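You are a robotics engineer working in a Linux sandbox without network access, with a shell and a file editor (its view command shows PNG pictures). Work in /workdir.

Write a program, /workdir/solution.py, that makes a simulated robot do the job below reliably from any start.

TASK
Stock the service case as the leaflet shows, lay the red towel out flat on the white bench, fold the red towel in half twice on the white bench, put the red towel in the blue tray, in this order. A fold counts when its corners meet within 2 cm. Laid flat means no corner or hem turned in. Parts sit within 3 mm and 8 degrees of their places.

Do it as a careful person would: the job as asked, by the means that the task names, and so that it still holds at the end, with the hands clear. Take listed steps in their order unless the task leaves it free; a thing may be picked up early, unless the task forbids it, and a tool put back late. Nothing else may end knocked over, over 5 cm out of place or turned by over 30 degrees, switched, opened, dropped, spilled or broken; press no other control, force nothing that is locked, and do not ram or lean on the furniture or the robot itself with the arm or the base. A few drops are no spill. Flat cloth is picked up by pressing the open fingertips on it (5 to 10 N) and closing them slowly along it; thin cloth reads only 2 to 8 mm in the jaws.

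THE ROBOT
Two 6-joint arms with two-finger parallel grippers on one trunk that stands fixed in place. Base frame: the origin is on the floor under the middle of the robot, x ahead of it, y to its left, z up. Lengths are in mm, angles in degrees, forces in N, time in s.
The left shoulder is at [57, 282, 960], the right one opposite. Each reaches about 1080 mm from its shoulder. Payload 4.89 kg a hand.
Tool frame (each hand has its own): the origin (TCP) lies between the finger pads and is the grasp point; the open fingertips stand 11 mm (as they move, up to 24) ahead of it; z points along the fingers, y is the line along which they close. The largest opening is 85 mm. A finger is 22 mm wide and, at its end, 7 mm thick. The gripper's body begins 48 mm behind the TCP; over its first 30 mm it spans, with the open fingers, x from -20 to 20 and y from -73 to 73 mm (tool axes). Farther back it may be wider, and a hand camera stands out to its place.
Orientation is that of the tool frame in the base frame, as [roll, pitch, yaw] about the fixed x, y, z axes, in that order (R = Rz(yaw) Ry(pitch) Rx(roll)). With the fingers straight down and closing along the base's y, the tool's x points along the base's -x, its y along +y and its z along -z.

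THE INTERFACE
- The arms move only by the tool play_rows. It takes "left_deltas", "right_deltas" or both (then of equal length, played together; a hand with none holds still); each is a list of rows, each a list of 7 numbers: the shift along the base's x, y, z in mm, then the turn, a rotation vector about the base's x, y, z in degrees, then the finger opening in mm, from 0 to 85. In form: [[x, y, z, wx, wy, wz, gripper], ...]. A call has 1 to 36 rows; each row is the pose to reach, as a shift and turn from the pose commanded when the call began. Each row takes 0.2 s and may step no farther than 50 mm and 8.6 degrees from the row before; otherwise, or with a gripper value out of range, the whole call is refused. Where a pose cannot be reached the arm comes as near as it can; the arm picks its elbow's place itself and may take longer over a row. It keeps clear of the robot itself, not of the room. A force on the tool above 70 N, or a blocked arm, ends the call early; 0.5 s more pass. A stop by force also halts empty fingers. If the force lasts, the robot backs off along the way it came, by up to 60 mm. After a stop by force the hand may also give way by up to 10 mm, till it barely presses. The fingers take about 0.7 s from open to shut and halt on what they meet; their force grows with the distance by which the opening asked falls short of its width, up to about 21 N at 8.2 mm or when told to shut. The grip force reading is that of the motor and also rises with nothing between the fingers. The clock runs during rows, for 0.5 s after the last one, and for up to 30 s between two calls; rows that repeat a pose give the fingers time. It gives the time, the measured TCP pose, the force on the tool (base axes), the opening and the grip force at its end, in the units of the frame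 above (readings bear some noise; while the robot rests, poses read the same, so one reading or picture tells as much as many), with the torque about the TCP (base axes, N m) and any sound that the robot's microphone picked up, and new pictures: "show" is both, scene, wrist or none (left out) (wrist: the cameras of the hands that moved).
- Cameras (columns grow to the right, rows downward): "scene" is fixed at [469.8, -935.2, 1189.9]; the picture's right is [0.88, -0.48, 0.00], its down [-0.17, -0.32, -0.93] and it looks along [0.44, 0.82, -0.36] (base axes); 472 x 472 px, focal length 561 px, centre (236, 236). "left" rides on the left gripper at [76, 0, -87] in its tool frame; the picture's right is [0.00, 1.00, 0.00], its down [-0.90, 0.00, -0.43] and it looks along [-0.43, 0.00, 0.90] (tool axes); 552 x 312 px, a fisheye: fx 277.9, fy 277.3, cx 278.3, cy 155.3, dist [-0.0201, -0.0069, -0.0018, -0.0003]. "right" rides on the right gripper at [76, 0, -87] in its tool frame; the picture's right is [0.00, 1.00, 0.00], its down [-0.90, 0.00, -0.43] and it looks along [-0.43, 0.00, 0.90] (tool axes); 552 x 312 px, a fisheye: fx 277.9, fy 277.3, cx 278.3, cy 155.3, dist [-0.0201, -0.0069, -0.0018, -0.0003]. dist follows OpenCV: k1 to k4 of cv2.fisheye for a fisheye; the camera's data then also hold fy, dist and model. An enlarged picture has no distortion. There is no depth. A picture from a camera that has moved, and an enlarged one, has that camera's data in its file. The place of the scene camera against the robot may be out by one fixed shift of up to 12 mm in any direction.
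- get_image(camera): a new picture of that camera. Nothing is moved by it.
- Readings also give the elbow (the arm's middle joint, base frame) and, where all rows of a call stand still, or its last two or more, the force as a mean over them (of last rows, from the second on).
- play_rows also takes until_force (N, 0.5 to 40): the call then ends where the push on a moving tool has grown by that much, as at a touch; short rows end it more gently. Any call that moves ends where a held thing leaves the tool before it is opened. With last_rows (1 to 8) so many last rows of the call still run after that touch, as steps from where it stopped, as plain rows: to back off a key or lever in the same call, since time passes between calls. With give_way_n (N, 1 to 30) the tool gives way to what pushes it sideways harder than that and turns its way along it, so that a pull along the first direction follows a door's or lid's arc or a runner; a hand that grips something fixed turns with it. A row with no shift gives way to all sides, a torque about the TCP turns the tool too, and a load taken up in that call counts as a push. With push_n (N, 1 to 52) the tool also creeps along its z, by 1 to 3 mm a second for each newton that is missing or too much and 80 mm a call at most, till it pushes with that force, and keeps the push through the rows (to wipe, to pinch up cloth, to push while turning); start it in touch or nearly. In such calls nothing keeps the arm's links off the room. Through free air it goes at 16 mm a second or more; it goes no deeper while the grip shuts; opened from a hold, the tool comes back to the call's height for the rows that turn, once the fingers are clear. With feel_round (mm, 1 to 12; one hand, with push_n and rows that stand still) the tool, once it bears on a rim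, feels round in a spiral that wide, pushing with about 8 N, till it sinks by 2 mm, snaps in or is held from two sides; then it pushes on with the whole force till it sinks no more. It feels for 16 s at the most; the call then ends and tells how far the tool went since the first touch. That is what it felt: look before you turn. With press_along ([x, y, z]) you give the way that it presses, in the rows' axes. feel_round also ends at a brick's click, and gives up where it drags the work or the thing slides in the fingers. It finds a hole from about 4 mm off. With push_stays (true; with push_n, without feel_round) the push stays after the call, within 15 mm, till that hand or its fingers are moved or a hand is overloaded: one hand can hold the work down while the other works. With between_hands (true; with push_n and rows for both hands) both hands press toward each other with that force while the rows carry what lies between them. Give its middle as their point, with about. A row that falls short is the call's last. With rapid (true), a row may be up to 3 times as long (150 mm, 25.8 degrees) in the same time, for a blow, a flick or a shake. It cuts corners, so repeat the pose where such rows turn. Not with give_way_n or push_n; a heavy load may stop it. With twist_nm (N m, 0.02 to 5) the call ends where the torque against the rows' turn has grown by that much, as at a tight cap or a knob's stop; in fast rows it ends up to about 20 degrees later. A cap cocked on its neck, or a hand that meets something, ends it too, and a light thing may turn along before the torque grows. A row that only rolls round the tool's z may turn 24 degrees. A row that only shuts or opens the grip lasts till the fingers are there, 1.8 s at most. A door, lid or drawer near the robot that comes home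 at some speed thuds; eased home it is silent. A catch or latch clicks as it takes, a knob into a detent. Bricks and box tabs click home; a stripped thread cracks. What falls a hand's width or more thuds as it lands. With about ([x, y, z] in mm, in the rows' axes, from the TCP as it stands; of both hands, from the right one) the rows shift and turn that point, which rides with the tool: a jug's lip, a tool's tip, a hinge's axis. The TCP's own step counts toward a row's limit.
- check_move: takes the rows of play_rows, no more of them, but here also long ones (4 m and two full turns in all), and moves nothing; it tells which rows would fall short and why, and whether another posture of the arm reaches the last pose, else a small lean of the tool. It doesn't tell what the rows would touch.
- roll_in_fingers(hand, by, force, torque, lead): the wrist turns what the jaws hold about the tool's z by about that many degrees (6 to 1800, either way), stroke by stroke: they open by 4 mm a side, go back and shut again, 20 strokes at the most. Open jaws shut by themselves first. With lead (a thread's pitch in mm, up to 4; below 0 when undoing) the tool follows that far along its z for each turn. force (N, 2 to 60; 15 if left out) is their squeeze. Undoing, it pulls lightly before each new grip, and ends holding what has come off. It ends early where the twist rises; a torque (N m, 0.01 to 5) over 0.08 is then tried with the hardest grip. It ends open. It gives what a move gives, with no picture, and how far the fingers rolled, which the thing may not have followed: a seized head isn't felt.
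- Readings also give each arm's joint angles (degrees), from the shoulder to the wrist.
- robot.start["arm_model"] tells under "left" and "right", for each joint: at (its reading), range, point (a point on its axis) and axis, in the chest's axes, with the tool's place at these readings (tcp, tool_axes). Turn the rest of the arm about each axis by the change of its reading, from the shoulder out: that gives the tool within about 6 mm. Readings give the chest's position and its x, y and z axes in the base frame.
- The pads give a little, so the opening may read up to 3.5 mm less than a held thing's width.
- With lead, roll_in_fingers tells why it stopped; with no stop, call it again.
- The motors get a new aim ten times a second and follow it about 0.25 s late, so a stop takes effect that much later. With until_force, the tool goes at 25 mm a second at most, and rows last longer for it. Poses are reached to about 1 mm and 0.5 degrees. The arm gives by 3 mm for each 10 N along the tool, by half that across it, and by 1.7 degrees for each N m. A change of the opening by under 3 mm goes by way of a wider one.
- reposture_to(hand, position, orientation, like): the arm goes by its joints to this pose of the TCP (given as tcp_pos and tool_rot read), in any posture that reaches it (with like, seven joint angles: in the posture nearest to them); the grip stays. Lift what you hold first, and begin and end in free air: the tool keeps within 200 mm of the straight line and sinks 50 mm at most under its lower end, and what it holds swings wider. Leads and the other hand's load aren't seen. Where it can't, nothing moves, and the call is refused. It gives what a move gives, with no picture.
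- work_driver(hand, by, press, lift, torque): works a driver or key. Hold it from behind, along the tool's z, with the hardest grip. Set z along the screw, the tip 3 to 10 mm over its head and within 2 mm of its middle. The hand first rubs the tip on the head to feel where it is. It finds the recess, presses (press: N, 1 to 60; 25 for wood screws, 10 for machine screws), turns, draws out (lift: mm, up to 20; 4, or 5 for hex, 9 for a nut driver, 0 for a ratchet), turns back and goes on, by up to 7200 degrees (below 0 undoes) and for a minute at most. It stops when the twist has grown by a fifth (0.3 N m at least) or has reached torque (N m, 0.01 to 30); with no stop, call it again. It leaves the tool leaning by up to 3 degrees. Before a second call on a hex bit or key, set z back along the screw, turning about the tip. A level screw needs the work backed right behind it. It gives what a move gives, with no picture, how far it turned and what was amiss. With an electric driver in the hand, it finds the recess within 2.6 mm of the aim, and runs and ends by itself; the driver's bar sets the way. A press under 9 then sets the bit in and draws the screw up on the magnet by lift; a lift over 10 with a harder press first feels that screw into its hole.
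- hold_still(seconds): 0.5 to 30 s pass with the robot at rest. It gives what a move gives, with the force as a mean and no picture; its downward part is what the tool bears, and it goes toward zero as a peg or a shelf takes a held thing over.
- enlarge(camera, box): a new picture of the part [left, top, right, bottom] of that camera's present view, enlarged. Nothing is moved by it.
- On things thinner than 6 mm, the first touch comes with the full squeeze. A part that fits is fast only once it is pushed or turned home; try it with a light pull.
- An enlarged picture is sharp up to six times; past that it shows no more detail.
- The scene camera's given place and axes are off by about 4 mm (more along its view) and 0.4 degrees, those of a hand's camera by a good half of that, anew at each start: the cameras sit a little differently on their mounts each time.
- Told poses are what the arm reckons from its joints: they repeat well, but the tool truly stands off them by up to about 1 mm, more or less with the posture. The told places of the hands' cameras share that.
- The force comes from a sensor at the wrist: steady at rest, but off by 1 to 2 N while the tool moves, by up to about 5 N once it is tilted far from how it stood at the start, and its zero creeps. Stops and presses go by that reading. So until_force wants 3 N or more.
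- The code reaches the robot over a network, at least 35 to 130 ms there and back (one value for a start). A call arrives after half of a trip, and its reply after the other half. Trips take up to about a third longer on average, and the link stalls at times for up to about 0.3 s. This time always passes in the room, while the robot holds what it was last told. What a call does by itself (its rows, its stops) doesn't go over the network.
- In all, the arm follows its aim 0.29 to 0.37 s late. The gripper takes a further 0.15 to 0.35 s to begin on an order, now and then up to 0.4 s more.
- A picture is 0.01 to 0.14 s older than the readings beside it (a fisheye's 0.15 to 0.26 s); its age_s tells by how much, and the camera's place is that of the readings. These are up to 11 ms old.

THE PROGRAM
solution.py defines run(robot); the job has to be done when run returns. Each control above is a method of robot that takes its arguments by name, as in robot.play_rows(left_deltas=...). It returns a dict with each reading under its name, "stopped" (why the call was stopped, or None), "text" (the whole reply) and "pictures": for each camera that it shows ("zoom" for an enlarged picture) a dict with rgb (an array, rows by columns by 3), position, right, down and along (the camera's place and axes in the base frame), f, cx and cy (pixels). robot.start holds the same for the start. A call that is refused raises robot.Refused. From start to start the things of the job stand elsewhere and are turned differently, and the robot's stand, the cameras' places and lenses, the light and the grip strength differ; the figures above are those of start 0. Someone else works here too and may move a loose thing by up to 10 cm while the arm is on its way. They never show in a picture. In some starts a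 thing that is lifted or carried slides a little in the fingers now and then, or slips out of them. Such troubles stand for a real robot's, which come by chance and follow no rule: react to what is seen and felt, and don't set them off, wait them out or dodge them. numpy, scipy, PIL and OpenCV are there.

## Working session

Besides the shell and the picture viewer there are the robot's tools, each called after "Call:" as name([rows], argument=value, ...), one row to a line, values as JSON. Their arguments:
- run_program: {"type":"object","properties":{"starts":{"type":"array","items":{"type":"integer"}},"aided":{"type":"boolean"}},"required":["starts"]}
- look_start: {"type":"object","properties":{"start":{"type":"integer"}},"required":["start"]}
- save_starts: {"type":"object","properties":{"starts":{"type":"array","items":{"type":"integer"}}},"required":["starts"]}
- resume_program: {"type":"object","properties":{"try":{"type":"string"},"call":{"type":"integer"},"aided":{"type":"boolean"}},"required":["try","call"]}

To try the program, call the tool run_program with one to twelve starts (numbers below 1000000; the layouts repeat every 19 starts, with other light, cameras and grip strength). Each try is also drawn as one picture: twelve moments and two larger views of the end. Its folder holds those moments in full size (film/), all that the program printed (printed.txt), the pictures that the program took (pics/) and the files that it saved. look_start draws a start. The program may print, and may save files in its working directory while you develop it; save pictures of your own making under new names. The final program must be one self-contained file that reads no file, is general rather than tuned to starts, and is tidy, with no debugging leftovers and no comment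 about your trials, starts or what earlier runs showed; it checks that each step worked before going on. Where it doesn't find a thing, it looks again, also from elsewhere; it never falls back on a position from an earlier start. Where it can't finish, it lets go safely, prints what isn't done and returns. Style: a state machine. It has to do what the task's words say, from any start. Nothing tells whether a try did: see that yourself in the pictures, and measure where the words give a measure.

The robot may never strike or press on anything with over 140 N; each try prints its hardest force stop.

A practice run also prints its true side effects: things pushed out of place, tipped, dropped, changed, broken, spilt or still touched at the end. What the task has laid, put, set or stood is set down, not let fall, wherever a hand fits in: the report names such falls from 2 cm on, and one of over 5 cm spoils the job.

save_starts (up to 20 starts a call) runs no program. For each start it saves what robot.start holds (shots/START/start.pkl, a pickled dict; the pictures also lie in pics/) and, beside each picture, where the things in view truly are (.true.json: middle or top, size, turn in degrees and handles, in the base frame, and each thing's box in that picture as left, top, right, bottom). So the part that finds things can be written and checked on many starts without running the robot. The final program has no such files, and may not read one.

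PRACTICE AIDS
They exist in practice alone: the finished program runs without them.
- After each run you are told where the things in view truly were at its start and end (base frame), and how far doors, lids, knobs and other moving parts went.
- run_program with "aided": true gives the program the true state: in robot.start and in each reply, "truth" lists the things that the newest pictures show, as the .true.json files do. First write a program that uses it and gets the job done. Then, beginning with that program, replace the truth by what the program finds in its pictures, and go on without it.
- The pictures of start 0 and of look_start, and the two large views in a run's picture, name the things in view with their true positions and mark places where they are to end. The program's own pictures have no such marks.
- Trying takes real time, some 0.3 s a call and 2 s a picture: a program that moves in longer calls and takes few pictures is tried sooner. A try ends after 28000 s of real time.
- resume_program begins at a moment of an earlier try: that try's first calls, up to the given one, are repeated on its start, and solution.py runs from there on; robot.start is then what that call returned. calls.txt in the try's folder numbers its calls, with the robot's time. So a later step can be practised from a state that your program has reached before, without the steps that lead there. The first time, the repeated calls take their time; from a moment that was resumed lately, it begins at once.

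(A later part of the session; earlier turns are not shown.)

```bash
cd /workdir && ls && wc -l src/* && ls dev && cat src/80_towel.py src/82_spreading.py
```

```text
dev
pics
runs
shots
solution.py
src
start0
v
   82 src/10_geometry.py
  230 src/20_robot.py
  218 src/30_shapes.py
  226 src/40_vision.py
  130 src/50_finding.py
  134 src/55_scene.py
  247 src/60_stocking.py
   88 src/70_outline.py
   88 src/80_towel.py
  145 src/82_spreading.py
  136 src/84_folding.py
   70 src/86_tray.py
  178 src/90_job.py
 1972 total
_all.py
aided1.py
base.py
cloth0.py
collect.py
e1.py
e2.py
e3.py
e4.py
e5.py
e6.py
e6lib.py
e7.py
e8.py
f1.py
hook.py
layouts.py
lib.py
meas_case.py
meas_parts.py
mk.sh
mont.py
ps.sh
res.sh
resume.py
show.py
slides.py
snaps.py
t1.py
t10.py
t11.py
t12.py
t13.py
t2.py
t3.py
t4.py
t5.py
t6.py
t7.py
t8.py
t9.py
tl.sh
towel_only.py
zs.py
# ---------------------------------------------------------------- handling the towel

class TowelHands:
    """Moves that spreading and folding have in common."""

    def __init__(self, rig, scene):
        self.rig, self.scene = rig, scene
        self.edge, self.level, self.holds = scene.edge, scene.bench[2, 3], scene.towel_holds

    def look(self):
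        """Looks at the towel with the free hands raised. Returns its outline."""
        rig, hands = self.rig, [hand for hand in HANDS if hand not in self.holds]
        for _ in range(3):
            middle = np.array([self.edge + 185, self.scene.towel[1], self.level + 2])
            rig.travel({hand: tool_pose((self.edge + 5, SIDE[hand] * max(SIDE[hand] * middle[1] + 190, -30),
                                         self.level + 450), 0, 12) for hand in hands}, self.level + 150, 8.0)
            plan = Plan(middle, np.array([250, 300]), middle[2], 1.0)
            covers = []
            for hand in hands:
                view = rig.look_at(hand, middle + grid(1, 1) * (215, 265, 0), 0)
                red, shown = plan.lay(view, view.mask("red"))
                covers.append(np.where(shown, red, np.nan))
            covers = np.nan_to_num(np.where(np.isnan(covers), covers[::-1], covers)) > 0.5
            if not plan.patches(np.uint8(covers.all(0)), 6000):
                break
            outline = Outline(plan, covers)
            self.scene.towel = outline.middle
            if self.holds or np.abs(outline.points[:, 1] - middle[1]).max() < 270:
                return outline
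        raise Trouble("the towel is not where it was")

    def pressing_pose(self, hand, point, yaw, gap, height=2.0, tilt=np.eye(4)):
        """The tool pose with both fingertips just over the bench round a point; None if out of reach."""
        pose = self.rig.arm[hand].reaching(shift(*point, self.level) @ tilt @ tool_pose((0, 0, 0), yaw), gap, True)
        if pose is None:
            return None
        tips = [(x, y, fingertip(gap)) for x in (-PAD_HALF_WIDTH, PAD_HALF_WIDTH) for y in (-gap / 2 - 7, gap / 2 + 7)]
        return shift(z=self.level + height - placed(pose, tips)[:, 2].min()) @ pose

    def come_down(self, poses, gap):
        for hand in set(HANDS) - set(poses) - set(self.holds):
            self.rig.park(hand)
        self.rig.travel({hand: shift(z=32) @ pose for hand, pose in poses.items()}, self.level + 130, gap)
        self.rig.move(poses, speed=25, until_force=8)

    def slide(self, spots, yaw, pivot, goal, angle=0.0, gap=WIDE_OPEN):
        """Presses on the cloth at spots and slides it so that the pivot comes to the goal, turned by the angle."""
        steps = int((length(goal - pivot) + 2.5 * abs(angle)) / 7) + 5
        tracks = {hand: [] for hand in spots}
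        for share, (hand, spot) in itertools.product(np.linspace(0, 1, steps), spots.items()):
            point = pivot + share * (goal - pivot) + turn(z=share * angle)[:2, :2] @ (spot - pivot)
            facing = yaw + share * angle
            # The nearer hand leans back, out of the other arm's way.
            lean = np.clip(pivot[0] + share * (goal - pivot)[0] - point[0], 0, abs(angle)) / 4
            tilt = turn(*(-lean * heading(facing + 90)))
            tracks[hand].append((self.pressing_pose(hand, point, facing, gap, 5.0, tilt), gap))
            if tracks[hand][-1][0] is None:
                raise Trouble("the towel is out of reach")
        self.come_down({hand: track[0][0] for hand, track in tracks.items()}, gap)
        for first in range(0, steps, 28):
            self.rig.play({hand: [(shift(z=self.rig.pose(hand)[2, 3] - track[first][0][2, 3]) @ pose, gap)
                                  for pose, _ in track[:1] * 6 * (first == 0) + (track + track[-1:])[first:first + 29]]
                           for hand, track in tracks.items()}, push_n=4)
        self.rig.go({hand: shift(z=40) @ self.rig.pose(hand) for hand in spots}, speed=100)

    def check_held(self):
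        if any(self.rig.gap(hand) < 0.5 for hand in self.holds):
            raise Trouble("the towel is not in the fingers")

    def tool_poses(self, way):
        """Each hand's tool poses for stations of the held hem: x, y, height over the bench, pitch, yaw."""
        goals = {hand: [self.rig.arm[hand].reaching(shift(x, y, self.level + z) @ turn(z=yaw) @ turn(y=pitch) @ hold)
                        for x, y, z, pitch, yaw in way] for hand, hold in self.holds.items()}
        if any(pose is None for poses in goals.values() for pose in poses):
            raise Trouble("the towel cannot be taken that far")
        return goals

    def carry(self, way, speed=90.0, rest=0):
        self.rig.go(self.tool_poses(way), speed, rest=rest)
        self.check_held()

    def let_go(self, hands):
        self.rig.set_grip(hands, 30.0, steps=2)
        self.rig.go({hand: shift(z=50) @ self.rig.pose(hand) for hand in hands}, speed=80)
        for hand in hands:
            del self.holds[hand]


# ---------------------------------------------------------------- spreading the towel

PINCH_GAP = 46.0
PINCH_ALONG, PINCH_ASIDE = 32.0, 14.0    # from a corner to the middle of its pinch: along one hem, and in from it
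STRETCH_HEIGHT = 340.0


class Spreader(TowelHands):
    """Moves that lay the towel out flat. They take it by pinching up its corners, one hand after the other."""

    def __init__(self, rig, scene):
        super().__init__(rig, scene)
        self.span = None    # between the fingertips when the towel is just taut
        self.drop = None    # how far the towel hangs down from the hand that took it last
        self.tip_ranks = itertools.cycle((0, 1, 0, 2))
        self.trailing_turns = itertools.cycle((35, 30, -15, 70))

    def plan_pinch(self, hand, tip, hem):
        """How to pinch a corner along its left (1) or right (-1) hem, the way that cloth folds best.

        Returns the hand, its pose and the direction from the outer finger to the inner one; else None.
        """
        along, aside = tip.inward + 45 * hem, tip.inward - 45 * hem
        middle = tip.point + PINCH_ALONG * heading(along) + PINCH_ASIDE * heading(aside)
        for sense in (SIDE[hand], -SIDE[hand]):
            pose = self.pressing_pose(hand, middle, along + 90 * sense, PINCH_GAP, tilt=turn(*-heading(along + 90)))
            if pose is not None and self.scene.room(pose, PINCH_GAP) > 3 and all(
                    self.rig.arms_apart({hand: pose, other: self.rig.pose(other)}) for other in self.holds):
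                return hand, pose, heading(along)
        return None

    def pinch(self, hand, pose, along):
        """Presses on the cloth and closes the outer finger toward the inner one."""
        rig = self.rig
        self.come_down({hand: pose}, PINCH_GAP)
        gaps = [PINCH_GAP] * 3 + [*np.linspace(PINCH_GAP, 0, 12), 0, 0]
        self.holds[hand] = tool_pose((0, 0, 0))
        rig.play({hand: [(shift(*(along * (PINCH_GAP - gap) / 2)) @ rig.pose(hand), gap) for gap in gaps]}, push_n=6)
        rig.go({hand: shift(z=8) @ rig.pose(hand)}, speed=40)
        snap("pinched")
        self.check_held()

    def take_any_tip(self, outline):
        """Pinches a tip of the lying towel, not always the same one."""
        pinches = []
        for tip in sorted(outline.tips(), key=lambda tip: -tip.quality):
            ways = itertools.product(HANDS[::1 if tip.point[1] > -100 else -1], (1, -1))
            pinches += itertools.islice(filter(None, (self.plan_pinch(hand, tip, hem) for hand, hem in ways)), 1)
        if not pinches:
            raise Trouble("the towel shows no tip to take")
        self.pinch(*pinches[next(self.tip_ranks) % len(pinches)])
        self.drop = length(TOWEL_SIDES) - 85

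    def take_corner(self, direction, least_quality):
        """Pinches, with the free hand, a corner that juts out in this direction. Tells whether there was one."""
        hand = other_hand(*self.holds)
        held, outline, outward = self.rig.pose(other_hand(hand))[:3, 3], self.look(), heading(direction)
        farthest = (outline.points @ outward).max()
        tips = [tip for tip in outline.tips() if tip.point @ outward > farthest - 55]
        log("free", [(np.int_(t.point), int(t.inward), round(float(t.quality), 2)) for t in tips])

        def crowded(tip):
            return any(0 < (other.point - tip.point) @ heading(tip.inward + 90 * SIDE[hand]) < 110 for other in tips)

        for tip in sorted(tips, key=lambda tip: 30 * crowded(tip) - tip.point @ outward - 80 * tip.quality):
            pinch = tip.quality > least_quality and self.plan_pinch(hand, tip, SIDE[hand] * (-1 if crowded(tip) else 1))
            if pinch:
                self.pinch(*pinch)
                self.drop = length(TOWEL_SIDES) - 50
                return True
        self.drop = np.clip(length(outline.points - held[:2]).max() + 0.7 * (held[2] - self.level), 260, 410)
        return False

    def let_older_go(self):
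        self.let_go(list(self.holds)[:1])

    def draw_out(self):
        """Lets the towel hang from one hand and trails its lowest corner onto the bench. Returns where that points."""
        (hand,) = self.holds
        rig, side, lane = self.rig, SIDE[hand], self.scene.lane
        first = min(lane + 90 - side * 190, 290)
        way = [(self.edge + 110 + np.clip((y - lane) / 5, -50, 20), y, z, 0, 0) for y, z in (
            (first, 445), (first, self.drop + 15), (first + side * 290, self.drop - 95),
            (first + side * (self.drop + 50), 145))]
        self.holds[hand] = tool_pose((0, 0, 0), side * next(self.trailing_turns))
        rig.park(other_hand(hand))
        rig.go({hand: rig.raised(hand, rig.pose(hand), self.level + 340)}, speed=150)
        self.carry(way[:1], speed=130, rest=2)
        snap("hang")
        self.carry(way[1:], speed=100)
        self.scene.towel = np.array([self.edge + 120, first + side * 280])
        return -90 * side

    def hold_apart(self, span, splay):
        """Sets how far apart the hands hold the towel and how far they are turned outward."""
        self.holds.update({hand: tool_pose((0, side * span / 2, 0), side * splay) for hand, side in SIDE.items()})

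    def stretch(self):
        """Lifts the towel and moves the hands apart until it begins to pull."""
        def pull_at(span):
            self.hold_apart(span, 15)
            self.carry([(self.edge + 110, self.scene.lane, STRETCH_HEIGHT, 0, 0)], speed=120, rest=2)
            return (rig.force("right") - rig.force("left"))[1] / 2

        rig = self.rig
        left, right = (placed(rig.pose(hand), fingertip(0) * UP) for hand in HANDS)
        span = max(length(left - right) - 40, 150)
        rig.go({hand: rig.raised(hand, rig.pose(hand), self.level + 170) for hand in HANDS}, speed=120)
        slack_pull = pull_at(span)
        while span < length(TOWEL_SIDES) - 90:
            span += 10
            pull = pull_at(span) - slack_pull
            log("pull", span, pull)
            if pull > 1.0:
                break
        snap("stretched")
        self.span = span - 5

    def holds_diagonal(self):
        return self.span > length(TOWEL_SIDES) - 122

    def holds_hem(self):
        return TOWEL_SIDES.min() - 130 < self.span < TOWEL_SIDES.max() - 50

    def lay_doubled(self):
        """Lays the towel down as it hangs from its diagonal, its free corners pointing away."""
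        self.hold_apart(self.span, 40)
        way = (340, 260), (340, 205), (130, 105), (45, 15), (40, 4)
        self.carry([(self.edge + x, self.scene.lane, z, 0, 0) for x, z in way], speed=90)
        self.scene.towel = np.array([self.edge + 170, self.scene.lane])

    def lay_open(self):
        """Draws the hanging towel up over the bench's edge, which smooths it, and lays the held hem down."""
        depth = TOWEL_SIDES[int(self.span + 95 < TOWEL_SIDES.mean())]
        end, lane = self.edge + TOWEL_SIDES.max() - 15, self.scene.lane
        for splay in (0, -20, -40):
            self.hold_apart(self.span, splay)
            if all(self.scene.room(poses[0], PINCH_GAP) > 12 for poses in self.tool_poses([(end, lane, 0, 0, 0)]).values()):
                break
        self.carry([(self.edge - 40, lane, STRETCH_HEIGHT, 0, 0)], speed=100, rest=2)
        self.carry([(self.edge - 30, lane, depth - 130, 0, 0)], speed=100, rest=2)
        self.carry([(self.edge + 150, lane, 0.34 * depth, 0, 0), (end - 20, lane, 22, 0, 0), (end, lane, 12, 0, 0)], speed=80)
        self.let_go(HANDS)
```

```bash
cd /workdir && cat src/90_job.py src/70_outline.py
```

```text
# ---------------------------------------------------------------- the state machine

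class Job:
    """Each state is a method that does one step, checks it and returns the next state."""

    def __init__(self, robot):
        self.troubles = (Trouble, robot.Refused)
        self.rig = Rig(robot)
        self.scene = Scene(self.rig)
        self.stocker, self.tray = Stocker(self.rig, self.scene), TrayMover(self.rig, self.scene)
        self.spreader = self.folder = None
        self.part = None       # the part that is being stocked
        self.passed_over = False
        self.outline = None    # of the towel, as last seen
        # For each state: how often it may be entered, and the state that follows when it meets trouble.
        self.rules = {
            self.survey: (14, self.survey),
            self.take_part: (26, self.put_part_back),
            self.seat_part: (20, self.put_part_back),
            self.put_part_back: (12, self.survey),
            self.make_room: (4, self.make_room),
            self.spread_towel: (16, self.drop_towel),
            self.take_far_corner: (24, self.drop_towel),
            self.take_next_corner: (12, self.drop_towel),
            self.open_towel: (12, self.drop_towel),
            self.smooth_towel: (10, self.drop_towel),
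            self.fold_once: (5, self.drop_towel),
            self.fold_again: (5, self.drop_towel),
            self.fetch_tray: (6, self.fetch_tray),
            self.fill_tray: (3, self.drop_towel),
            self.return_tray: (4, self.return_tray),
            self.drop_towel: (10, self.spread_towel),
        }

    def run(self, state):
        visits = Counter()
        while state and visits[state] < self.rules[state][0]:
            visits[state] += 1
            note_state(self, state)
            try:
                state = state()
            except self.troubles as trouble:
                print(f"{state.__name__}: {trouble}"); log("TROUBLE", trouble); snap("trouble")
                state = self.rules[state][1]
        for hand in HANDS:
            self.rig.park(hand)
        print("NOT DONE" if state else "done")

    def survey(self):
        scene = self.scene
        views = scene.sweep()
        if scene.bench is None:
            scene.measure_bench(views)
        missing = scene.identify(views)
        if missing:
            raise Trouble("not found: " + ", ".join(missing))
        self.stocker.visit_case()
        return self.take_part

    def take_part(self):
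        self.part = next((part for part in self.scene.parts if not part.seated), None)
        if self.part is None:
            return self.make_room
        self.stocker.choose_grasp(self.part)
        return self.seat_part if self.stocker.pick(self.part) else self.survey

    def seat_part(self):
        stocker, part = self.stocker, self.part
        stocker.carry(part)
        if not stocker.insert(part):
            raise Trouble(f"the {part.name} does not go into its seat")
        stocker.release(part)
        part.seated = stocker.is_seated(part)
        return self.take_part if part.seated else self.survey

    def put_part_back(self):
        if self.stocker.holds(self.part):
            self.stocker.put_back(self.part)
        return self.survey

    def make_room(self):
        scene = self.scene
        self.spreader, self.folder = Spreader(self.rig, scene), Folder(self.rig, scene)
        scene.lane = max(placed(scene.case, CASE.points)[:, 1].max() + 205, 30)
        self.tray.sight()
        rim = placed(scene.tray, TRAY.points)
        if ((rim[:, 0] < scene.edge + 395) & (np.abs(rim[:, 1] - scene.lane) < 215)).any():
            y = max(scene.tray[1, 3], min(scene.case[1, 3] + 495, scene.bench[1, 3] + BENCH_HALF[1] - 130))
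            self.tray.slide_to(shift(scene.edge + 500, y, scene.bench[2, 3]) @ turn(z=90))
        return self.spread_towel

    def spread_towel(self):
        spreader = self.spreader
        self.outline = spreader.look()
        snap("look")
        if self.outline.offers_near_hem():
            return self.smooth_towel
        spreader.take_any_tip(self.outline)
        return self.take_far_corner

    def take_far_corner(self):
        spreader = self.spreader
        if len(spreader.holds) == 2:
            spreader.let_older_go()
        self.passed_over = not spreader.take_corner(spreader.draw_out(), 0.1 if self.passed_over else 0.4)
        if self.passed_over:
            return self.take_far_corner
        spreader.stretch()
        return self.take_next_corner if spreader.holds_diagonal() else self.take_far_corner

    def take_next_corner(self):
        spreader = self.spreader
        spreader.lay_doubled()
        spreader.let_older_go()
        if not spreader.take_corner(0, 0.45):
            return self.take_far_corner
        spreader.stretch()
        return self.open_towel if spreader.holds_hem() else self.take_far_corner

    def open_towel(self):
        self.spreader.lay_open()
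        return self.spread_towel

    def smooth_towel(self):
        self.folder.lay_afresh(self.outline)
        self.outline = self.folder.look()
        snap("flat")
        flaw = self.outline.flaw(TOWEL_SIDES, 13)
        if flaw:
            raise Trouble(f"the towel is not flat: {flaw}")
        return self.fold_once

    def fold_once(self):
        self.folder.fold_first(self.outline)
        self.check_fold(self.outline.sides[3], self.outline.sides[0])
        return self.fold_again

    def fold_again(self):
        self.folder.fold_second(self.outline)
        self.check_fold(self.outline.sides[0], self.outline.sides[3])
        return self.fetch_tray

    def check_fold(self, kept, halved):
        self.outline = self.folder.look()
        snap("folded")
        flaw = self.outline.flaw((kept, halved / 2), 20)
        if flaw:
            raise Trouble(f"the fold is not true: {flaw}")

    def fetch_tray(self):
        scene = self.scene
        self.tray.sight()
        self.tray.slide_to(shift(self.outline.points[:, 0].max() + 115, scene.lane, scene.bench[2, 3]) @ turn(z=90))
        return self.fill_tray

    def fill_tray(self):
        self.folder.put_in_tray(self.folder.look())
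        snap("in tray")
        if not self.tray.holds_towel():
            raise Trouble("the towel does not lie within the tray")
        return self.return_tray

    def return_tray(self):
        self.tray.sight()
        self.tray.slide_to(self.tray.home)
        snap("end")

    def drop_towel(self):
        holds = self.scene.towel_holds
        empty = [hand for hand in holds if self.rig.grip[hand] > 0 or self.rig.gap(hand) < 0.5]
        if empty:
            self.spreader.let_go(empty)
        return self.take_far_corner if holds else self.spread_towel


def run(robot):
    job = Job(robot)
    job.run(job.survey)
# ---------------------------------------------------------------- seeing the towel

TOWEL_SIDES = np.array([297.0, 350.0])


@dataclass
class Tip:
    """A place where the towel's outline juts out."""
    point: np.ndarray
    inward: float    # bearing from there into the cloth
    blunt: float     # how much is missing to a sharp point
    quality: float   # 1 for a true corner that lies flat, toward 0 for anything else


class Outline:
    """The patch that the towel covers on the bench, from what two cameras show of it."""

    def __init__(self, plan, covers):
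        covers = [cv2.morphologyEx(np.uint8(cover), cv2.MORPH_CLOSE, disc(3)) for cover in covers]
        both, either = np.min(covers, 0), np.max(covers, 0)
        points = max(plan.patches(both, 0), key=lambda patch: cv2.contourArea(np.float32(patch)))[::-1]
        points = ndimage.gaussian_filter1d(points, 1.2, axis=0, mode="wrap")
        way = np.r_[0, np.cumsum(length(np.diff(points, axis=0)))]
        self.points = np.stack([np.interp(np.arange(way[-1]), way, column) for column in points.T], 1)
        self.area = cv2.contourArea(np.float32(self.points))
        self.middle = self.points.mean(0)
        cells = np.round(plan.to_cells(self.points)).astype(int)
        self.parallax = cv2.distanceTransform(either, cv2.DIST_L2, 3)[cells[:, 1], cells[:, 0]] * plan.cell
        self.yaw = wrapped(cv2.minAreaRect(np.float32(self.points))[2], 90)
        # Counterclockwise: near right, far right, far left, near left.
        self.corner_indices = [int((self.points @ heading(self.yaw + a)).argmax()) for a in (-135, -45, 45, 135)]
        self.corners = self.points[self.corner_indices]
        self.sides = length(np.roll(self.corners, -1, 0) - self.corners)

    def tip(self, index, span=(8, 38)):
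        """Judges the outline round one of its points by the straight lines that run toward it."""
        middles, directions, crooked = [], [], 0.0
        for sense in (1, -1):
            run = self.points.take(index + sense * np.arange(*span), 0, mode="wrap")
            _, spread, axes = np.linalg.svd(run - run.mean(0), full_matrices=False)
            middles.append(run.mean(0))
            directions.append(axes[0] * np.sign(axes[0] @ (run[-1] - run[0])))
            crooked += spread[1] / np.sqrt(len(run))
        angle = (bearing(directions[1]) - bearing(directions[0])) % 360
        along = np.linalg.lstsq(np.stack([directions[0], -directions[1]], 1), middles[1] - middles[0], rcond=None)[0]
        blunt = length(self.points - (middles[0] + along[0] * directions[0])).min()
        lifted = self.parallax.take(index + np.arange(-20, 21), mode="wrap").mean()
        faults = np.array([(angle - 90) / 18, blunt / 5, crooked / 2, lifted / 7])
        return Tip(self.points[index], bearing(directions[0]) + angle / 2, blunt, 1 / (1 + faults @ faults))

    def tips(self):
        ahead, behind = (np.roll(self.points, -step, 0) - self.points for step in (18, -18))
        angle = np.degrees(np.arctan2(behind[:, 1], behind[:, 0]) - np.arctan2(ahead[:, 1], ahead[:, 0])) % 360
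        sharpest = (angle == ndimage.minimum_filter1d(angle, 51, mode="wrap")) & (angle < 145)
        return [self.tip(index) for index in np.flatnonzero(sharpest)]

    def hem(self, side):
        """The outline from one corner to the next."""
        first, last = self.corner_indices[side], self.corner_indices[(side + 1) % 4]
        return self.points.take(np.arange(first, first + (last - first) % len(self.points) + 1), 0, mode="wrap")

    def dent(self, side):
        """How far a hem falls short of the straight line between its corners."""
        hem = self.hem(side)
        return ((hem - hem[0]) @ heading(bearing(hem[-1] - hem[0]) + 90)).max()

    def offers_near_hem(self):
        """Whether the towel lies mostly open with one whole hem toward the robot."""
        ends = [self.tip(self.corner_indices[corner], (22, 70)) for corner in (0, 3)]
        log("near hem", self.area / 1000, self.sides[3], [round(e.blunt) for e in ends], self.dent(3))
        return (self.area > 0.85 * TOWEL_SIDES.prod() and np.abs(TOWEL_SIDES - 8 - self.sides[3]).min() < 18
                and max(end.blunt for end in ends) < 11 and self.dent(3) < 12)

    def flaw(self, sides, bluntest):
        """What keeps the outline from being a rectangle with these sides; None if nothing does."""
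        opposite = self.sides.reshape(2, 2)
        sides = np.sort(sides)[np.argsort(opposite.mean(0))]
        diagonals = length(self.corners[:2] - self.corners[2:])
        log("outline", self.area / 1000, self.sides, np.array([self.tip(i, (22, 70)).blunt for i in self.corner_indices]), np.array([self.dent(side) for side in range(4)]), np.ptp(diagonals), self.corners.ravel())
        if np.abs(opposite - sides).max() > 24 or np.ptp(diagonals) > 30:
            return "it has not the size and shape that it should have"
        if max(self.tip(index, (22, 70)).blunt for index in self.corner_indices) > bluntest:
            return "a corner is turned in"
        if max(self.dent(side) for side in range(4)) > 16:
            return "a hem is turned in"
        return None
```

```bash
cd /workdir && cat src/84_folding.py src/86_tray.py src/20_robot.py
```

```text
# ---------------------------------------------------------------- folding the towel

OVERHANG = 18.0     # how far a hem is slid past the bench's edge to be taken
EDGE_GAP = 2.0      # between the bench's edge and the fingertips that take it
SCOOP_PITCH = 30.0


class Folder(TowelHands):
    """Moves that fold the towel and put it away. They take it by a hem that hangs over the bench's edge."""

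    def bring_to_edge(self, outline, side, spots):
        """Slides the towel until one side hangs over the bench's edge. Returns the new outline."""
        left, right = outline.corners[side], outline.corners[(side + 1) % 4]
        angle = wrapped(90 - bearing(left - right))
        depth = np.percentile((outline.middle - outline.hem(side)) @ heading(-angle), 50)
        self.slide(spots, -angle, outline.middle, np.array([self.edge - OVERHANG + depth, outline.middle[1]]), angle)
        return self.look()

    def overhanging_hem(self, outline):
        """The ends of the hem that hangs over the edge, for each hand."""
        near = outline.points[np.abs(outline.points[:, 0] - self.edge) < 8]
        ends = {}
        for hand, side in SIDE.items():
            y = side * (side * near[:, 1]).max()
            ends[hand] = np.array([outline.points[np.abs(outline.points[:, 1] - y) < 35, 0].min(), y])
        return ends

    def scoop(self, places, splay):
        """Takes the overhanging hem at these y, one finger coming up from below."""
        middle = np.mean(list(places.values()))
        for hand, y in places.items():
            self.holds[hand] = shift(y=y - middle) @ turn(z=-SIDE[hand] * splay) @ turn(y=90) @ turn(z=SIDE[hand] * 90)

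        def lower_finger_at(hand, back, height, gap):
            tips = shift(self.edge - EDGE_GAP - back, middle, self.level + height) @ turn(y=SCOOP_PITCH) @ self.holds[hand]
            return tips @ shift(0, np.sign(tips[2, 1]) * gap / 2, -fingertip(gap))

        rig, gap = self.rig, 60
        for hand in set(HANDS) - set(places):
            rig.park(hand)
        rig.go({hand: [lower_finger_at(hand, 35, z, gap) for z in (60, -38)] for hand in places}, grip=gap)
        rig.go({hand: [lower_finger_at(hand, 0, z, gap) for z in (-38, -1)] for hand in places}, speed=50)
        rig.play({hand: [(lower_finger_at(hand, 0, -1, g), g) for g in [*np.linspace(50, 0, 6), 0, 0, 0, 0, 0]]
                  for hand in places})
        self.check_held()
        return middle

    def slip_out(self, gap=22.0):
        """Lifts the upper finger and draws the lower one out from under the hem."""
        rig = self.rig
        tips = {hand: rig.pose(hand) @ shift(z=fingertip(0)) for hand in self.holds}
        rig.play({hand: [(pose @ shift(0, np.sign(pose[2, 1]) * g / 2, -fingertip(g)), g)
                         for g in (gap / 2, gap, gap, gap, gap)] for hand, pose in tips.items()})
        rig.go({hand: rig.pose(hand) @ shift(z=-45) for hand in tips}, speed=100)
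        self.holds.clear()

    def bottom_corner(self, hand, expected):
        """Where a corner of the part that already lies on the bench is."""
        middle = np.append(expected, self.level + 2)
        plan = Plan(middle, 60.0, middle[2], 1.0)
        patches = plan.patches(plan.cover([self.rig.look_at(hand, middle, 70)], "red"), 300)
        if not patches:
            raise Trouble("the lower corner of the fold is not to be seen")
        points = max(patches, key=len)
        return points[(points @ (-1, SIDE[hand])).argmax()]

    def fold(self, outline, depth):
        """Lifts the towel by its overhanging hem, lays half of it down and brings the hem back over that half."""
        ends = self.overhanging_hem(outline)
        width = ends["left"][1] - ends["right"][1]
        y = self.scoop({hand: end[1] - SIDE[hand] * 17 for hand, end in ends.items()}, 15)
        start = self.edge + 45
        self.carry([(self.edge + 12, y, 50, 35, 0), (self.edge + 100, y, 0.55 * depth, 70, 0),
                    (self.edge + 160, y, depth + 12, 85, 0), (start - 45, y, depth, 85, 0)], rest=4)
        self.carry([(start + 25, y, depth - 36, 85, 0), (start + depth / 2 + 35, y, depth / 2 - 30, 85, 0),
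                    (start + depth / 4 + 8, y, depth / 4, 60, 0)], speed=70, rest=1)
        targets = {}
        for hand, side in SIDE.items():
            in_jaws = np.clip(self.edge - EDGE_GAP - ends[hand][0], OVERHANG - EDGE_GAP - 3, 30)
            targets[hand] = self.bottom_corner(hand, (start - 15, y + side * width / 2)) + (in_jaws - 2, 0)
        middle, yaw = (targets["left"] + targets["right"]) / 2, bearing(targets["left"] - targets["right"]) - 90
        log("fold", ends, targets)
        self.carry([(*middle, 13, 48, yaw)], speed=60, rest=1)
        self.slip_out()

    def near_hem_to_edge(self, outline):
        right, _, _, left = outline.corners
        across = unit(left - right)
        ahead = heading(bearing(across) - 90)
        return self.bring_to_edge(outline, 3, {"left": left + 48 * ahead - 58 * across, "right": right + 48 * ahead + 58 * across})

    def lay_afresh(self, outline):
        """Lifts the towel by its near hem, so that the far corners fall open, and lays it down toward the robot."""
        depth = TOWEL_SIDES[int(outline.sides[3] < TOWEL_SIDES.mean())]
        ends = self.overhanging_hem(self.near_hem_to_edge(outline))
        y = self.scoop({hand: end[1] - SIDE[hand] * 17 for hand, end in ends.items()}, 15)
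        far, lane = self.edge + 12 + depth, self.scene.lane
        self.carry([(self.edge + 12, y, 50, 35, 0), (self.edge + 100, y, 0.55 * depth, 70, 0),
                    (self.edge + 160, y, depth + 12, 70, 0), (far + 25, lane, depth - 5, 40, 0)], rest=5)
        snap("hang")
        self.carry([(far - 40, lane, depth - 45, 45, 0), (far - depth / 2 - 10, lane, depth / 2 - 20, 55, 0),
                    (self.edge + 50, lane, 25, 48, 0), (self.edge + 28, lane, 9, 48, 0)], speed=70, rest=1)
        snap("laid")
        self.slip_out()
        self.scene.towel = np.array([far - depth / 2, lane])

    def fold_first(self, outline):
        self.fold(self.near_hem_to_edge(outline), outline.sides[[0, 2]].mean())

    def fold_second(self, outline):
        """Turns the strip end-on to the edge, the nearer arm taking the far end, and folds it."""
        depth = outline.sides[[1, 3]].mean()
        spots = {hand: outline.middle + side * (depth / 2 - 42) * heading(outline.yaw + 90) for hand, side in SIDE.items()}
        self.open_side = 1 if outline.middle[1] > 0 else -1
        self.fold(self.bring_to_edge(outline, 1 - self.open_side, spots), depth)

    def put_in_tray(self, outline):
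        """Takes the folded towel by its longer open side and lays it in the tray, which stands near."""
        side = 3 if outline.sides[3] > outline.sides[0] else 1 + self.open_side
        depth = outline.sides[[side - 1, (side + 1) % 4]].mean()
        hand = "left" if outline.middle[1] > 0 else "right"
        ends = self.overhanging_hem(self.bring_to_edge(outline, side, {hand: outline.middle}))
        y = self.scoop({hand: end[1] - SIDE[hand] * 20 for hand, end in ends.items()}, 15)
        tray = self.scene.tray
        yaw = wrapped(bearing(tray[:3, 1]), 180)

        def over_tray(ahead, height, pitch):
            return (*(tray[:2, 3] + ahead * heading(yaw)), height, pitch, yaw)

        self.carry([(self.edge + 12, y, 50, 35, 0), (self.edge + 70, y, depth + 45, 75, 0),
                    over_tray(depth / 2 - 5, depth + 45, 75)], rest=3); snap("over")
        self.carry([over_tray(depth / 2 - 5, depth - 5, 75), over_tray(5, 0.65 * depth, 60),
                    over_tray(30 - depth / 2, 0.3 * depth, 50), over_tray(20 - depth / 2, 15, 50)], speed=50); snap("down")
        self.slip_out(18)


# ---------------------------------------------------------------- the tray

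class TrayMover:
    """Slides the tray out of the towel's way, within reach of both hands, and back to its place."""

    def __init__(self, rig, scene):
        self.rig, self.scene = rig, scene
        self.home = None    # where the tray stood before it was first moved

    def sight(self):
        """Sees where the tray is now. Returns the picture."""
        rig, scene, middle = self.rig, self.scene, self.scene.tray[:3, 3]
        hand = "left" if middle[1] > 0 else "right"
        rig.park(other_hand(hand))
        goal = rig.raised(hand, tool_pose(middle - (120, 0, 0), 0, 12), BENCH_HEIGHT + 290)
        rig.travel({hand: goal}, BENCH_HEIGHT + 170, WIDE_OPEN)
        view = rig.look_at(hand, middle, 230)
        match, pose = find_container(TRAY, ("blue",), scene.bench, [view])
        log("tray", match, pose is not None and (pose[:2, 3], int(bearing(pose[:3, 0]))))
        if match < 0.42:
            raise Trouble("the tray is not where it was")
        scene.tray = pose
        return view

    def choose_grasp(self, way):
        """A hand, and its pose on one of the short walls, that can follow the tray along this way."""
        wall = TRAY.pieces[0].half[0] - 2
        for lean, along, hand, end, facing in itertools.product(range(0, 41, 4), (0, 50), HANDS, (1, -1), (1, -1)):
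            tips = (end * wall, -facing * along, 9 + PAD_HALF_WIDTH * np.sin(np.radians(lean)))
            grasp = tool_pose(tips, 90 * facing, lean) @ shift(z=-fingertip(4))
            if all(self.rig.arm[hand].slack(pose @ grasp) > 3 for pose in way):
                log("tray grasp", lean, along, hand, end, facing)
                return hand, grasp
        raise Trouble("the tray is out of reach")

    def slide_to(self, goal):
        """Slides the tray from where it was just seen, passing nearer the robot than what stands beside it."""
        rig, tray = self.rig, self.scene.tray
        goal = goal @ turn(z=180 * (goal[:3, 0] @ tray[:3, 0] < 0))
        nearer, farther = sorted((tray, goal), key=lambda pose: pose[0, 3])
        way = [tray, shift(x=max(nearer[0, 3] - farther[0, 3], -140)) @ farther, goal]
        hand, grasp = self.choose_grasp(way)
        rig.park(other_hand(hand))
        rig.travel({hand: shift(z=32) @ tray @ grasp}, CLEAR_HEIGHT, 20.0)
        if rig.move({hand: tray @ grasp}, speed=25, until_force=8):
            raise Trouble("the fingers met the tray's rim")
        rig.set_grip([hand], 0)
        if not 0.8 < rig.gap(hand) < 9:
            raise Trouble("the tray's wall is not in the fingers")
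        self.home = tray if self.home is None else self.home
        self.scene.tray = goal
        rig.go({hand: [shift(z=0.7) @ pose @ grasp for pose in way[1:]]}, speed=80, rest=1)
        rig.set_grip([hand], 14)
        rig.go({hand: shift(z=50) @ rig.pose(hand)}, speed=100)
        self.sight()
        if length((self.scene.tray - goal)[:2, 3]) > 15:
            raise Trouble("the tray did not follow the hand")

    def holds_towel(self):
        """Looks whether the folded towel lies within the tray's walls."""
        view, tray = self.sight(), self.scene.tray
        plan = Plan(tray[:3, 3], 190.0, tray[2, 3] + 10)
        patches = plan.patches(plan.cover([view], "red"), 0.19 * TOWEL_SIDES.prod())
        if not patches:
            return False
        inside = placed(inverse(tray), np.pad(patches[0], ((0, 0), (0, 1))))[:, :2]
        log("in tray", inside.min(0), inside.max(0), cv2.contourArea(np.float32(inside)))
        return (np.abs(inside) < np.add(TRAY.pieces[0].half, 4)).all()


# ---------------------------------------------------------------- the robot

WIDE_OPEN = 85.0
PAD_HALF_WIDTH = 11.0
KNUCKLE_RADIUS = 75.0
HAND_SPINE = ((0, 0, -70), (35, 0, -100), (0, 0, -170))
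SIDE = {"left": 1, "right": -1}


class Trouble(Exception):
    """A step did not go as planned."""


def other_hand(hand):
    return HANDS[hand == "left"]


def fingertip(gap):
    """How far the fingertips stand ahead of the TCP at this opening."""
    return np.sqrt(57.0 ** 2 - (gap / 2 - 5.5) ** 2) - 33.0


def hand_boxes(gap):
    """The hand as boxes in its tool frame: rows of low corner and high corner."""
    tip, inner = fingertip(gap), gap / 2
    finger = [((-11, inner, tip - 40), (11, inner + 7.5, tip)),
              ((-8, inner, tip - 42), (8, inner + 14, tip - 6)),
              ((-15, inner, tip - 62), (15, inner + 33, tip - 40)),
              ((-20, inner + 5, -100), (20, max(inner + 33, 60), tip - 62))]
    mirrored = [((a[0], -b[1], a[2]), (b[0], -a[1], b[2])) for a, b in finger]
    body = [((-20, -68, -100), (20, 68, -48)), ((-39, -39, -300), (39, 39, -98)),
            ((-56, -18, -119), (-29, 18, -81)), ((30, -15, -125), (99, 15, -82))]
    return np.array(finger + mirrored + body, float)


def hand_distance(boxes, points):
    """Distance from points in the tool frame to the nearest box; below 0 inside."""
    beyond = np.maximum(boxes[:, None, 0] - points, points - boxes[:, None, 1])
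    return (length(np.maximum(beyond, 0)) + np.minimum(beyond.max(-1), 0)).min(0)


class Arm:
    """What one arm can reach in the posture that it starts in."""

    def __init__(self, model, chest):
        points, axes = np.array(model["point"]) + chest, unit(np.array(model["axis"]))
        across = axes[1]
        flat = points - np.outer(points @ across, across)
        self.base, self.bench_edge = points[0], 590.0
        self.offset = (points[5] - points[0]) @ across
        self.upper, self.fore = length(flat[3] - flat[1]), length(flat[4] - flat[3])
        self.wrist = abs((points[6] - points[5]) @ axes[5])
        self.hand = abs((np.array(model["tcp"]) + chest - points[5]) @ axes[6])
        self.bend_limit, self.roll_limit = model["range"][4][1], model["range"][6][1]

    def azimuth(self, pose):
        centre = pose[:3, 3] - self.hand * pose[:3, 2] - self.base
        return bearing(centre) - np.degrees(np.arcsin(self.offset / max(length(centre[:2]), 200.0)))

    def knuckles(self, pose):
        """The middles of the three wrist joints, from the forearm's end outward."""
        across = np.append(heading(self.azimuth(pose) + 90), 0)
        last = pose[:3, 3] - self.hand * pose[:3, 2]
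        middle = last - self.wrist * unit(np.cross(pose[:3, 2], across))
        return np.array([middle - self.offset * across, middle, last])

    def slack(self, pose):
        """Room to spare at this tool pose; below 0 where the arm cannot take it or would meet the bench."""
        knuckles = self.knuckles(pose)
        outward = np.append(heading(self.azimuth(pose)), 0)
        end, link = knuckles[0] - self.base, knuckles[2] - knuckles[1]
        span = length(end)
        opening = np.arccos(np.clip((span ** 2 + self.fore ** 2 - self.upper ** 2) / (2 * span * self.fore), -1, 1))
        bend = np.degrees(np.arctan2(end @ outward, end[2]) + opening + np.arctan2(link[2], link @ outward))
        roll = angle_between(pose[:3, 0], -link)
        sideways = abs(90 - angle_between(pose[:3, 2], np.cross(UP, outward)))
        over_bench = np.hypot(np.maximum(self.bench_edge - knuckles[:, 0], 0), np.maximum(knuckles[:, 2] - BENCH_HEIGHT, 0))
        return min(self.upper + self.fore - 8 - span, span - 260, 3 * (self.bend_limit - 4 - bend),
                   3 * (self.roll_limit - 6 - roll), 3 * (68 - sideways), over_bench.min() - KNUCKLE_RADIUS)

    def reaching(self, tips, gap=0.0, level=False):
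        """The tool pose for this pose of the fingertips, leant outward as far as the reach needs; else None.

        With level, it leans only about the line along which the fingers close.
        """
        axis = np.append(heading(self.azimuth(tips) + 90), 0)
        if level:
            axis = tips[:3, 1] * np.sign(tips[:3, 1] @ axis)
        for lean in range(0, 38 if level else 52, 2):
            pose = turn_about(tips[:3, 3], -lean * axis) @ tips @ shift(z=-fingertip(gap))
            if self.slack(pose) > 3:
                return pose
        return None

    def path(self, start, end):
        """A straight path as a function of 0..1 that rolls the wrist the way its range allows."""
        def split(pose):
            lean = swing(-UP, pose[:3, 2])
            middle = self.azimuth(pose)
            yaw = middle + wrapped(bearing(-(inverse(lean) @ pose)[:3, 0]) - middle)
            return np.r_[pose[:3, 3], rotation_vector(lean), yaw]

        def at(share):
            v = first + share * (last - first)
            return shift(*v[:3]) @ turn(*v[3:6]) @ tool_pose((0, 0, 0), v[6])

        first, last = split(start), split(end)
        change = last - first
        return at, length(change[:3]), length(change[3:6]) + abs(change[6])


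class Rig:
    """The robot's controls, in terms of poses."""

    def __init__(self, robot):
        self.robot = robot
        self.reading = robot.start
        chest = np.array(robot.start["chest position"])
        self.arm = {hand: Arm(robot.start["arm_model"][hand], chest) for hand in HANDS}
        self.grip = {hand: min(self.gap(hand), WIDE_OPEN) for hand in HANDS}
        self.lens = robot.start["pictures"]
        self.mount = {hand: inverse(self.pose(hand)) @ camera_pose(self.lens[hand]) for hand in HANDS}
        self.mount_error = {hand: np.eye(4) for hand in HANDS}
        self.balance = {hand: white_balance(self.lens[hand]["rgb"]) for hand in HANDS}

    def pose(self, hand):
        pose = shift(*self.reading[hand + "_tcp_pos"])
        pose[:3, :3] = Rotation.from_euler("xyz", self.reading[hand + "_tool_rot"], degrees=True).as_matrix()
        return pose

    def gap(self, hand):
        return self.reading[hand + "_finger_gap"]

    def force(self, hand):
        return np.array(self.reading[hand + "_force"])

    def arms_apart(self, poses):
        """Whether the wrists and hands keep clear of each other at these two tool poses."""
        left, right = (np.vstack([self.arm[hand].knuckles(poses[hand]), placed(poses[hand], HAND_SPINE)]) for hand in HANDS)
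        return length(left[:, None] - right).min() > 135

    def play(self, tracks, **options):
        """Plays, for each hand, a list of (pose, opening). Returns why it stopped early, or None."""
        count = len(next(iter(tracks.values())))
        origin = {hand: self.pose(hand) for hand in tracks}
        done = 0
        while done < count:
            rows = {hand: [] for hand in tracks}
            for index in range(done, min(done + 36, count)):
                for hand, track in tracks.items():
                    pose, self.grip[hand] = track[index]
                    rows[hand].append([float(v) for v in (
                        *(pose[:3, 3] - origin[hand][:3, 3]),
                        *rotation_vector(pose @ inverse(origin[hand])), self.grip[hand])])
                done = index + 1
                if any(length(np.array(r[-1][3:6])) > 120 for r in rows.values()):
                    break
            self.reading = self.robot.play_rows(**{hand + "_deltas": r for hand, r in rows.items()}, **options)
            if self.reading["stopped"]:
                return self.reading["stopped"]
            origin = {hand: track[done - 1][0] for hand, track in tracks.items()}
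        return None

    def move(self, goals, speed=220.0, grip=None, rest=0, **options):
        """Moves hands together along straight lines through their goal poses."""
        goals = {hand: [self.pose(hand), *np.reshape(poses, (-1, 4, 4))] for hand, poses in goals.items()}
        tracks = {hand: [] for hand in goals}
        for leg in range(1, len(next(iter(goals.values())))):
            paths = {hand: self.arm[hand].path(*poses[leg - 1:leg + 1]) for hand, poses in goals.items()}
            count = max(int(np.ceil(max(way / (0.2 * speed), angle / 7.5, 1))) for _, way, angle in paths.values())
            for hand, (at, _, _) in paths.items():
                opening = self.grip[hand] if grip is None else grip
                tracks[hand] += [(at(row / count), opening) for row in range(1, count + 1)]
        return self.play({hand: track + track[-1:] * rest for hand, track in tracks.items()}, **options)

    def go(self, goals, speed=220.0, grip=None, rest=0):
        """A move through free air, which has to arrive."""
        stopped = self.move(goals, speed, grip, rest)
        for hand, poses in goals.items():
            if stopped or length((self.pose(hand) - np.reshape(poses, (-1, 4, 4))[-1])[:3, 3]) > 8:
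                raise Trouble(stopped or f"the {hand} hand did not get where it was sent")

    def raised(self, hand, pose, height):
        """The pose lifted to at least this height, drawn toward the shoulder as far as the reach needs."""
        arm, pose = self.arm[hand], shift(z=max(height - pose[2, 3], 0)) @ pose
        inward = unit(arm.base[:2] - pose[:2, 3])
        nearer = (shift(*(inward * way)) @ pose for way in range(0, 300, 4))
        return next((near for near in nearer if arm.slack(near) > 2), pose)

    def travel(self, goals, height, grip=None, speed=220.0):
        """Rises to a height, crosses over and comes down to the goals."""
        self.go({hand: [self.raised(hand, self.pose(hand), height), self.raised(hand, goal, height), goal]
                 for hand, goal in goals.items()}, speed, grip, rest=1)

    def park(self, hand):
        goal = tool_pose((520, SIDE[hand] * 470, 1050))
        if length((self.pose(hand) - goal)[:3, 3]) > 20:
            self.travel({hand: goal}, BENCH_HEIGHT + 170)

    def settle(self, hand, goal):
        """Takes out what is left between the hand and its goal in free air."""
        for _ in range(3):
            error = inverse(goal) @ self.pose(hand)
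            if length(error[:3, 3]) < 0.3 and length(rotation_vector(error)) < 0.3:
                break
            self.move({hand: goal}, speed=60, rest=1)

    def set_grip(self, hands, opening, steps=1):
        self.play({hand: [(self.pose(hand), gap) for gap in
                          [*np.linspace(np.clip(self.gap(hand), 0, WIDE_OPEN), opening, steps + 1)[1:], opening, opening]]
                   for hand in hands})

    def look(self, hand, box):
        """An enlarged picture of a part of the hand camera's view."""
        picture = self.robot.enlarge(camera=hand, box=[int(v) for v in box])["pictures"]["zoom"]
        return View(picture, hand, self.pose(hand), self.gap(hand), self.mount[hand], self.mount_error[hand], self.balance[hand])

    def look_at(self, hand, points, margin=15.0):
        """An enlarged picture that holds these points with a margin round them."""
        lens = self.lens[hand]
        seen = placed(inverse(self.pose(hand) @ self.mount[hand]), np.reshape(points, (-1, 3)))
        angle = np.radians(angle_between(seen, UP))
        angle = angle * np.polyval([*lens["dist"][::-1], 1], angle ** 2)
        pixels = unit(seen[:, :2]) * angle[:, None] * lens["f"] + (lens["cx"], lens["cy"])
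        size = np.array(lens["rgb"].shape[1::-1])
        middle = np.clip((pixels.max(0) + pixels.min(0)) / 2, 30, size - 30)
        half = np.maximum(np.ptp(pixels, axis=0) / 2 + margin * lens["f"] / length(seen).mean(), 46)
        return self.look(hand, [*np.maximum(middle - half, 0), *np.minimum(middle + half, size)])
```

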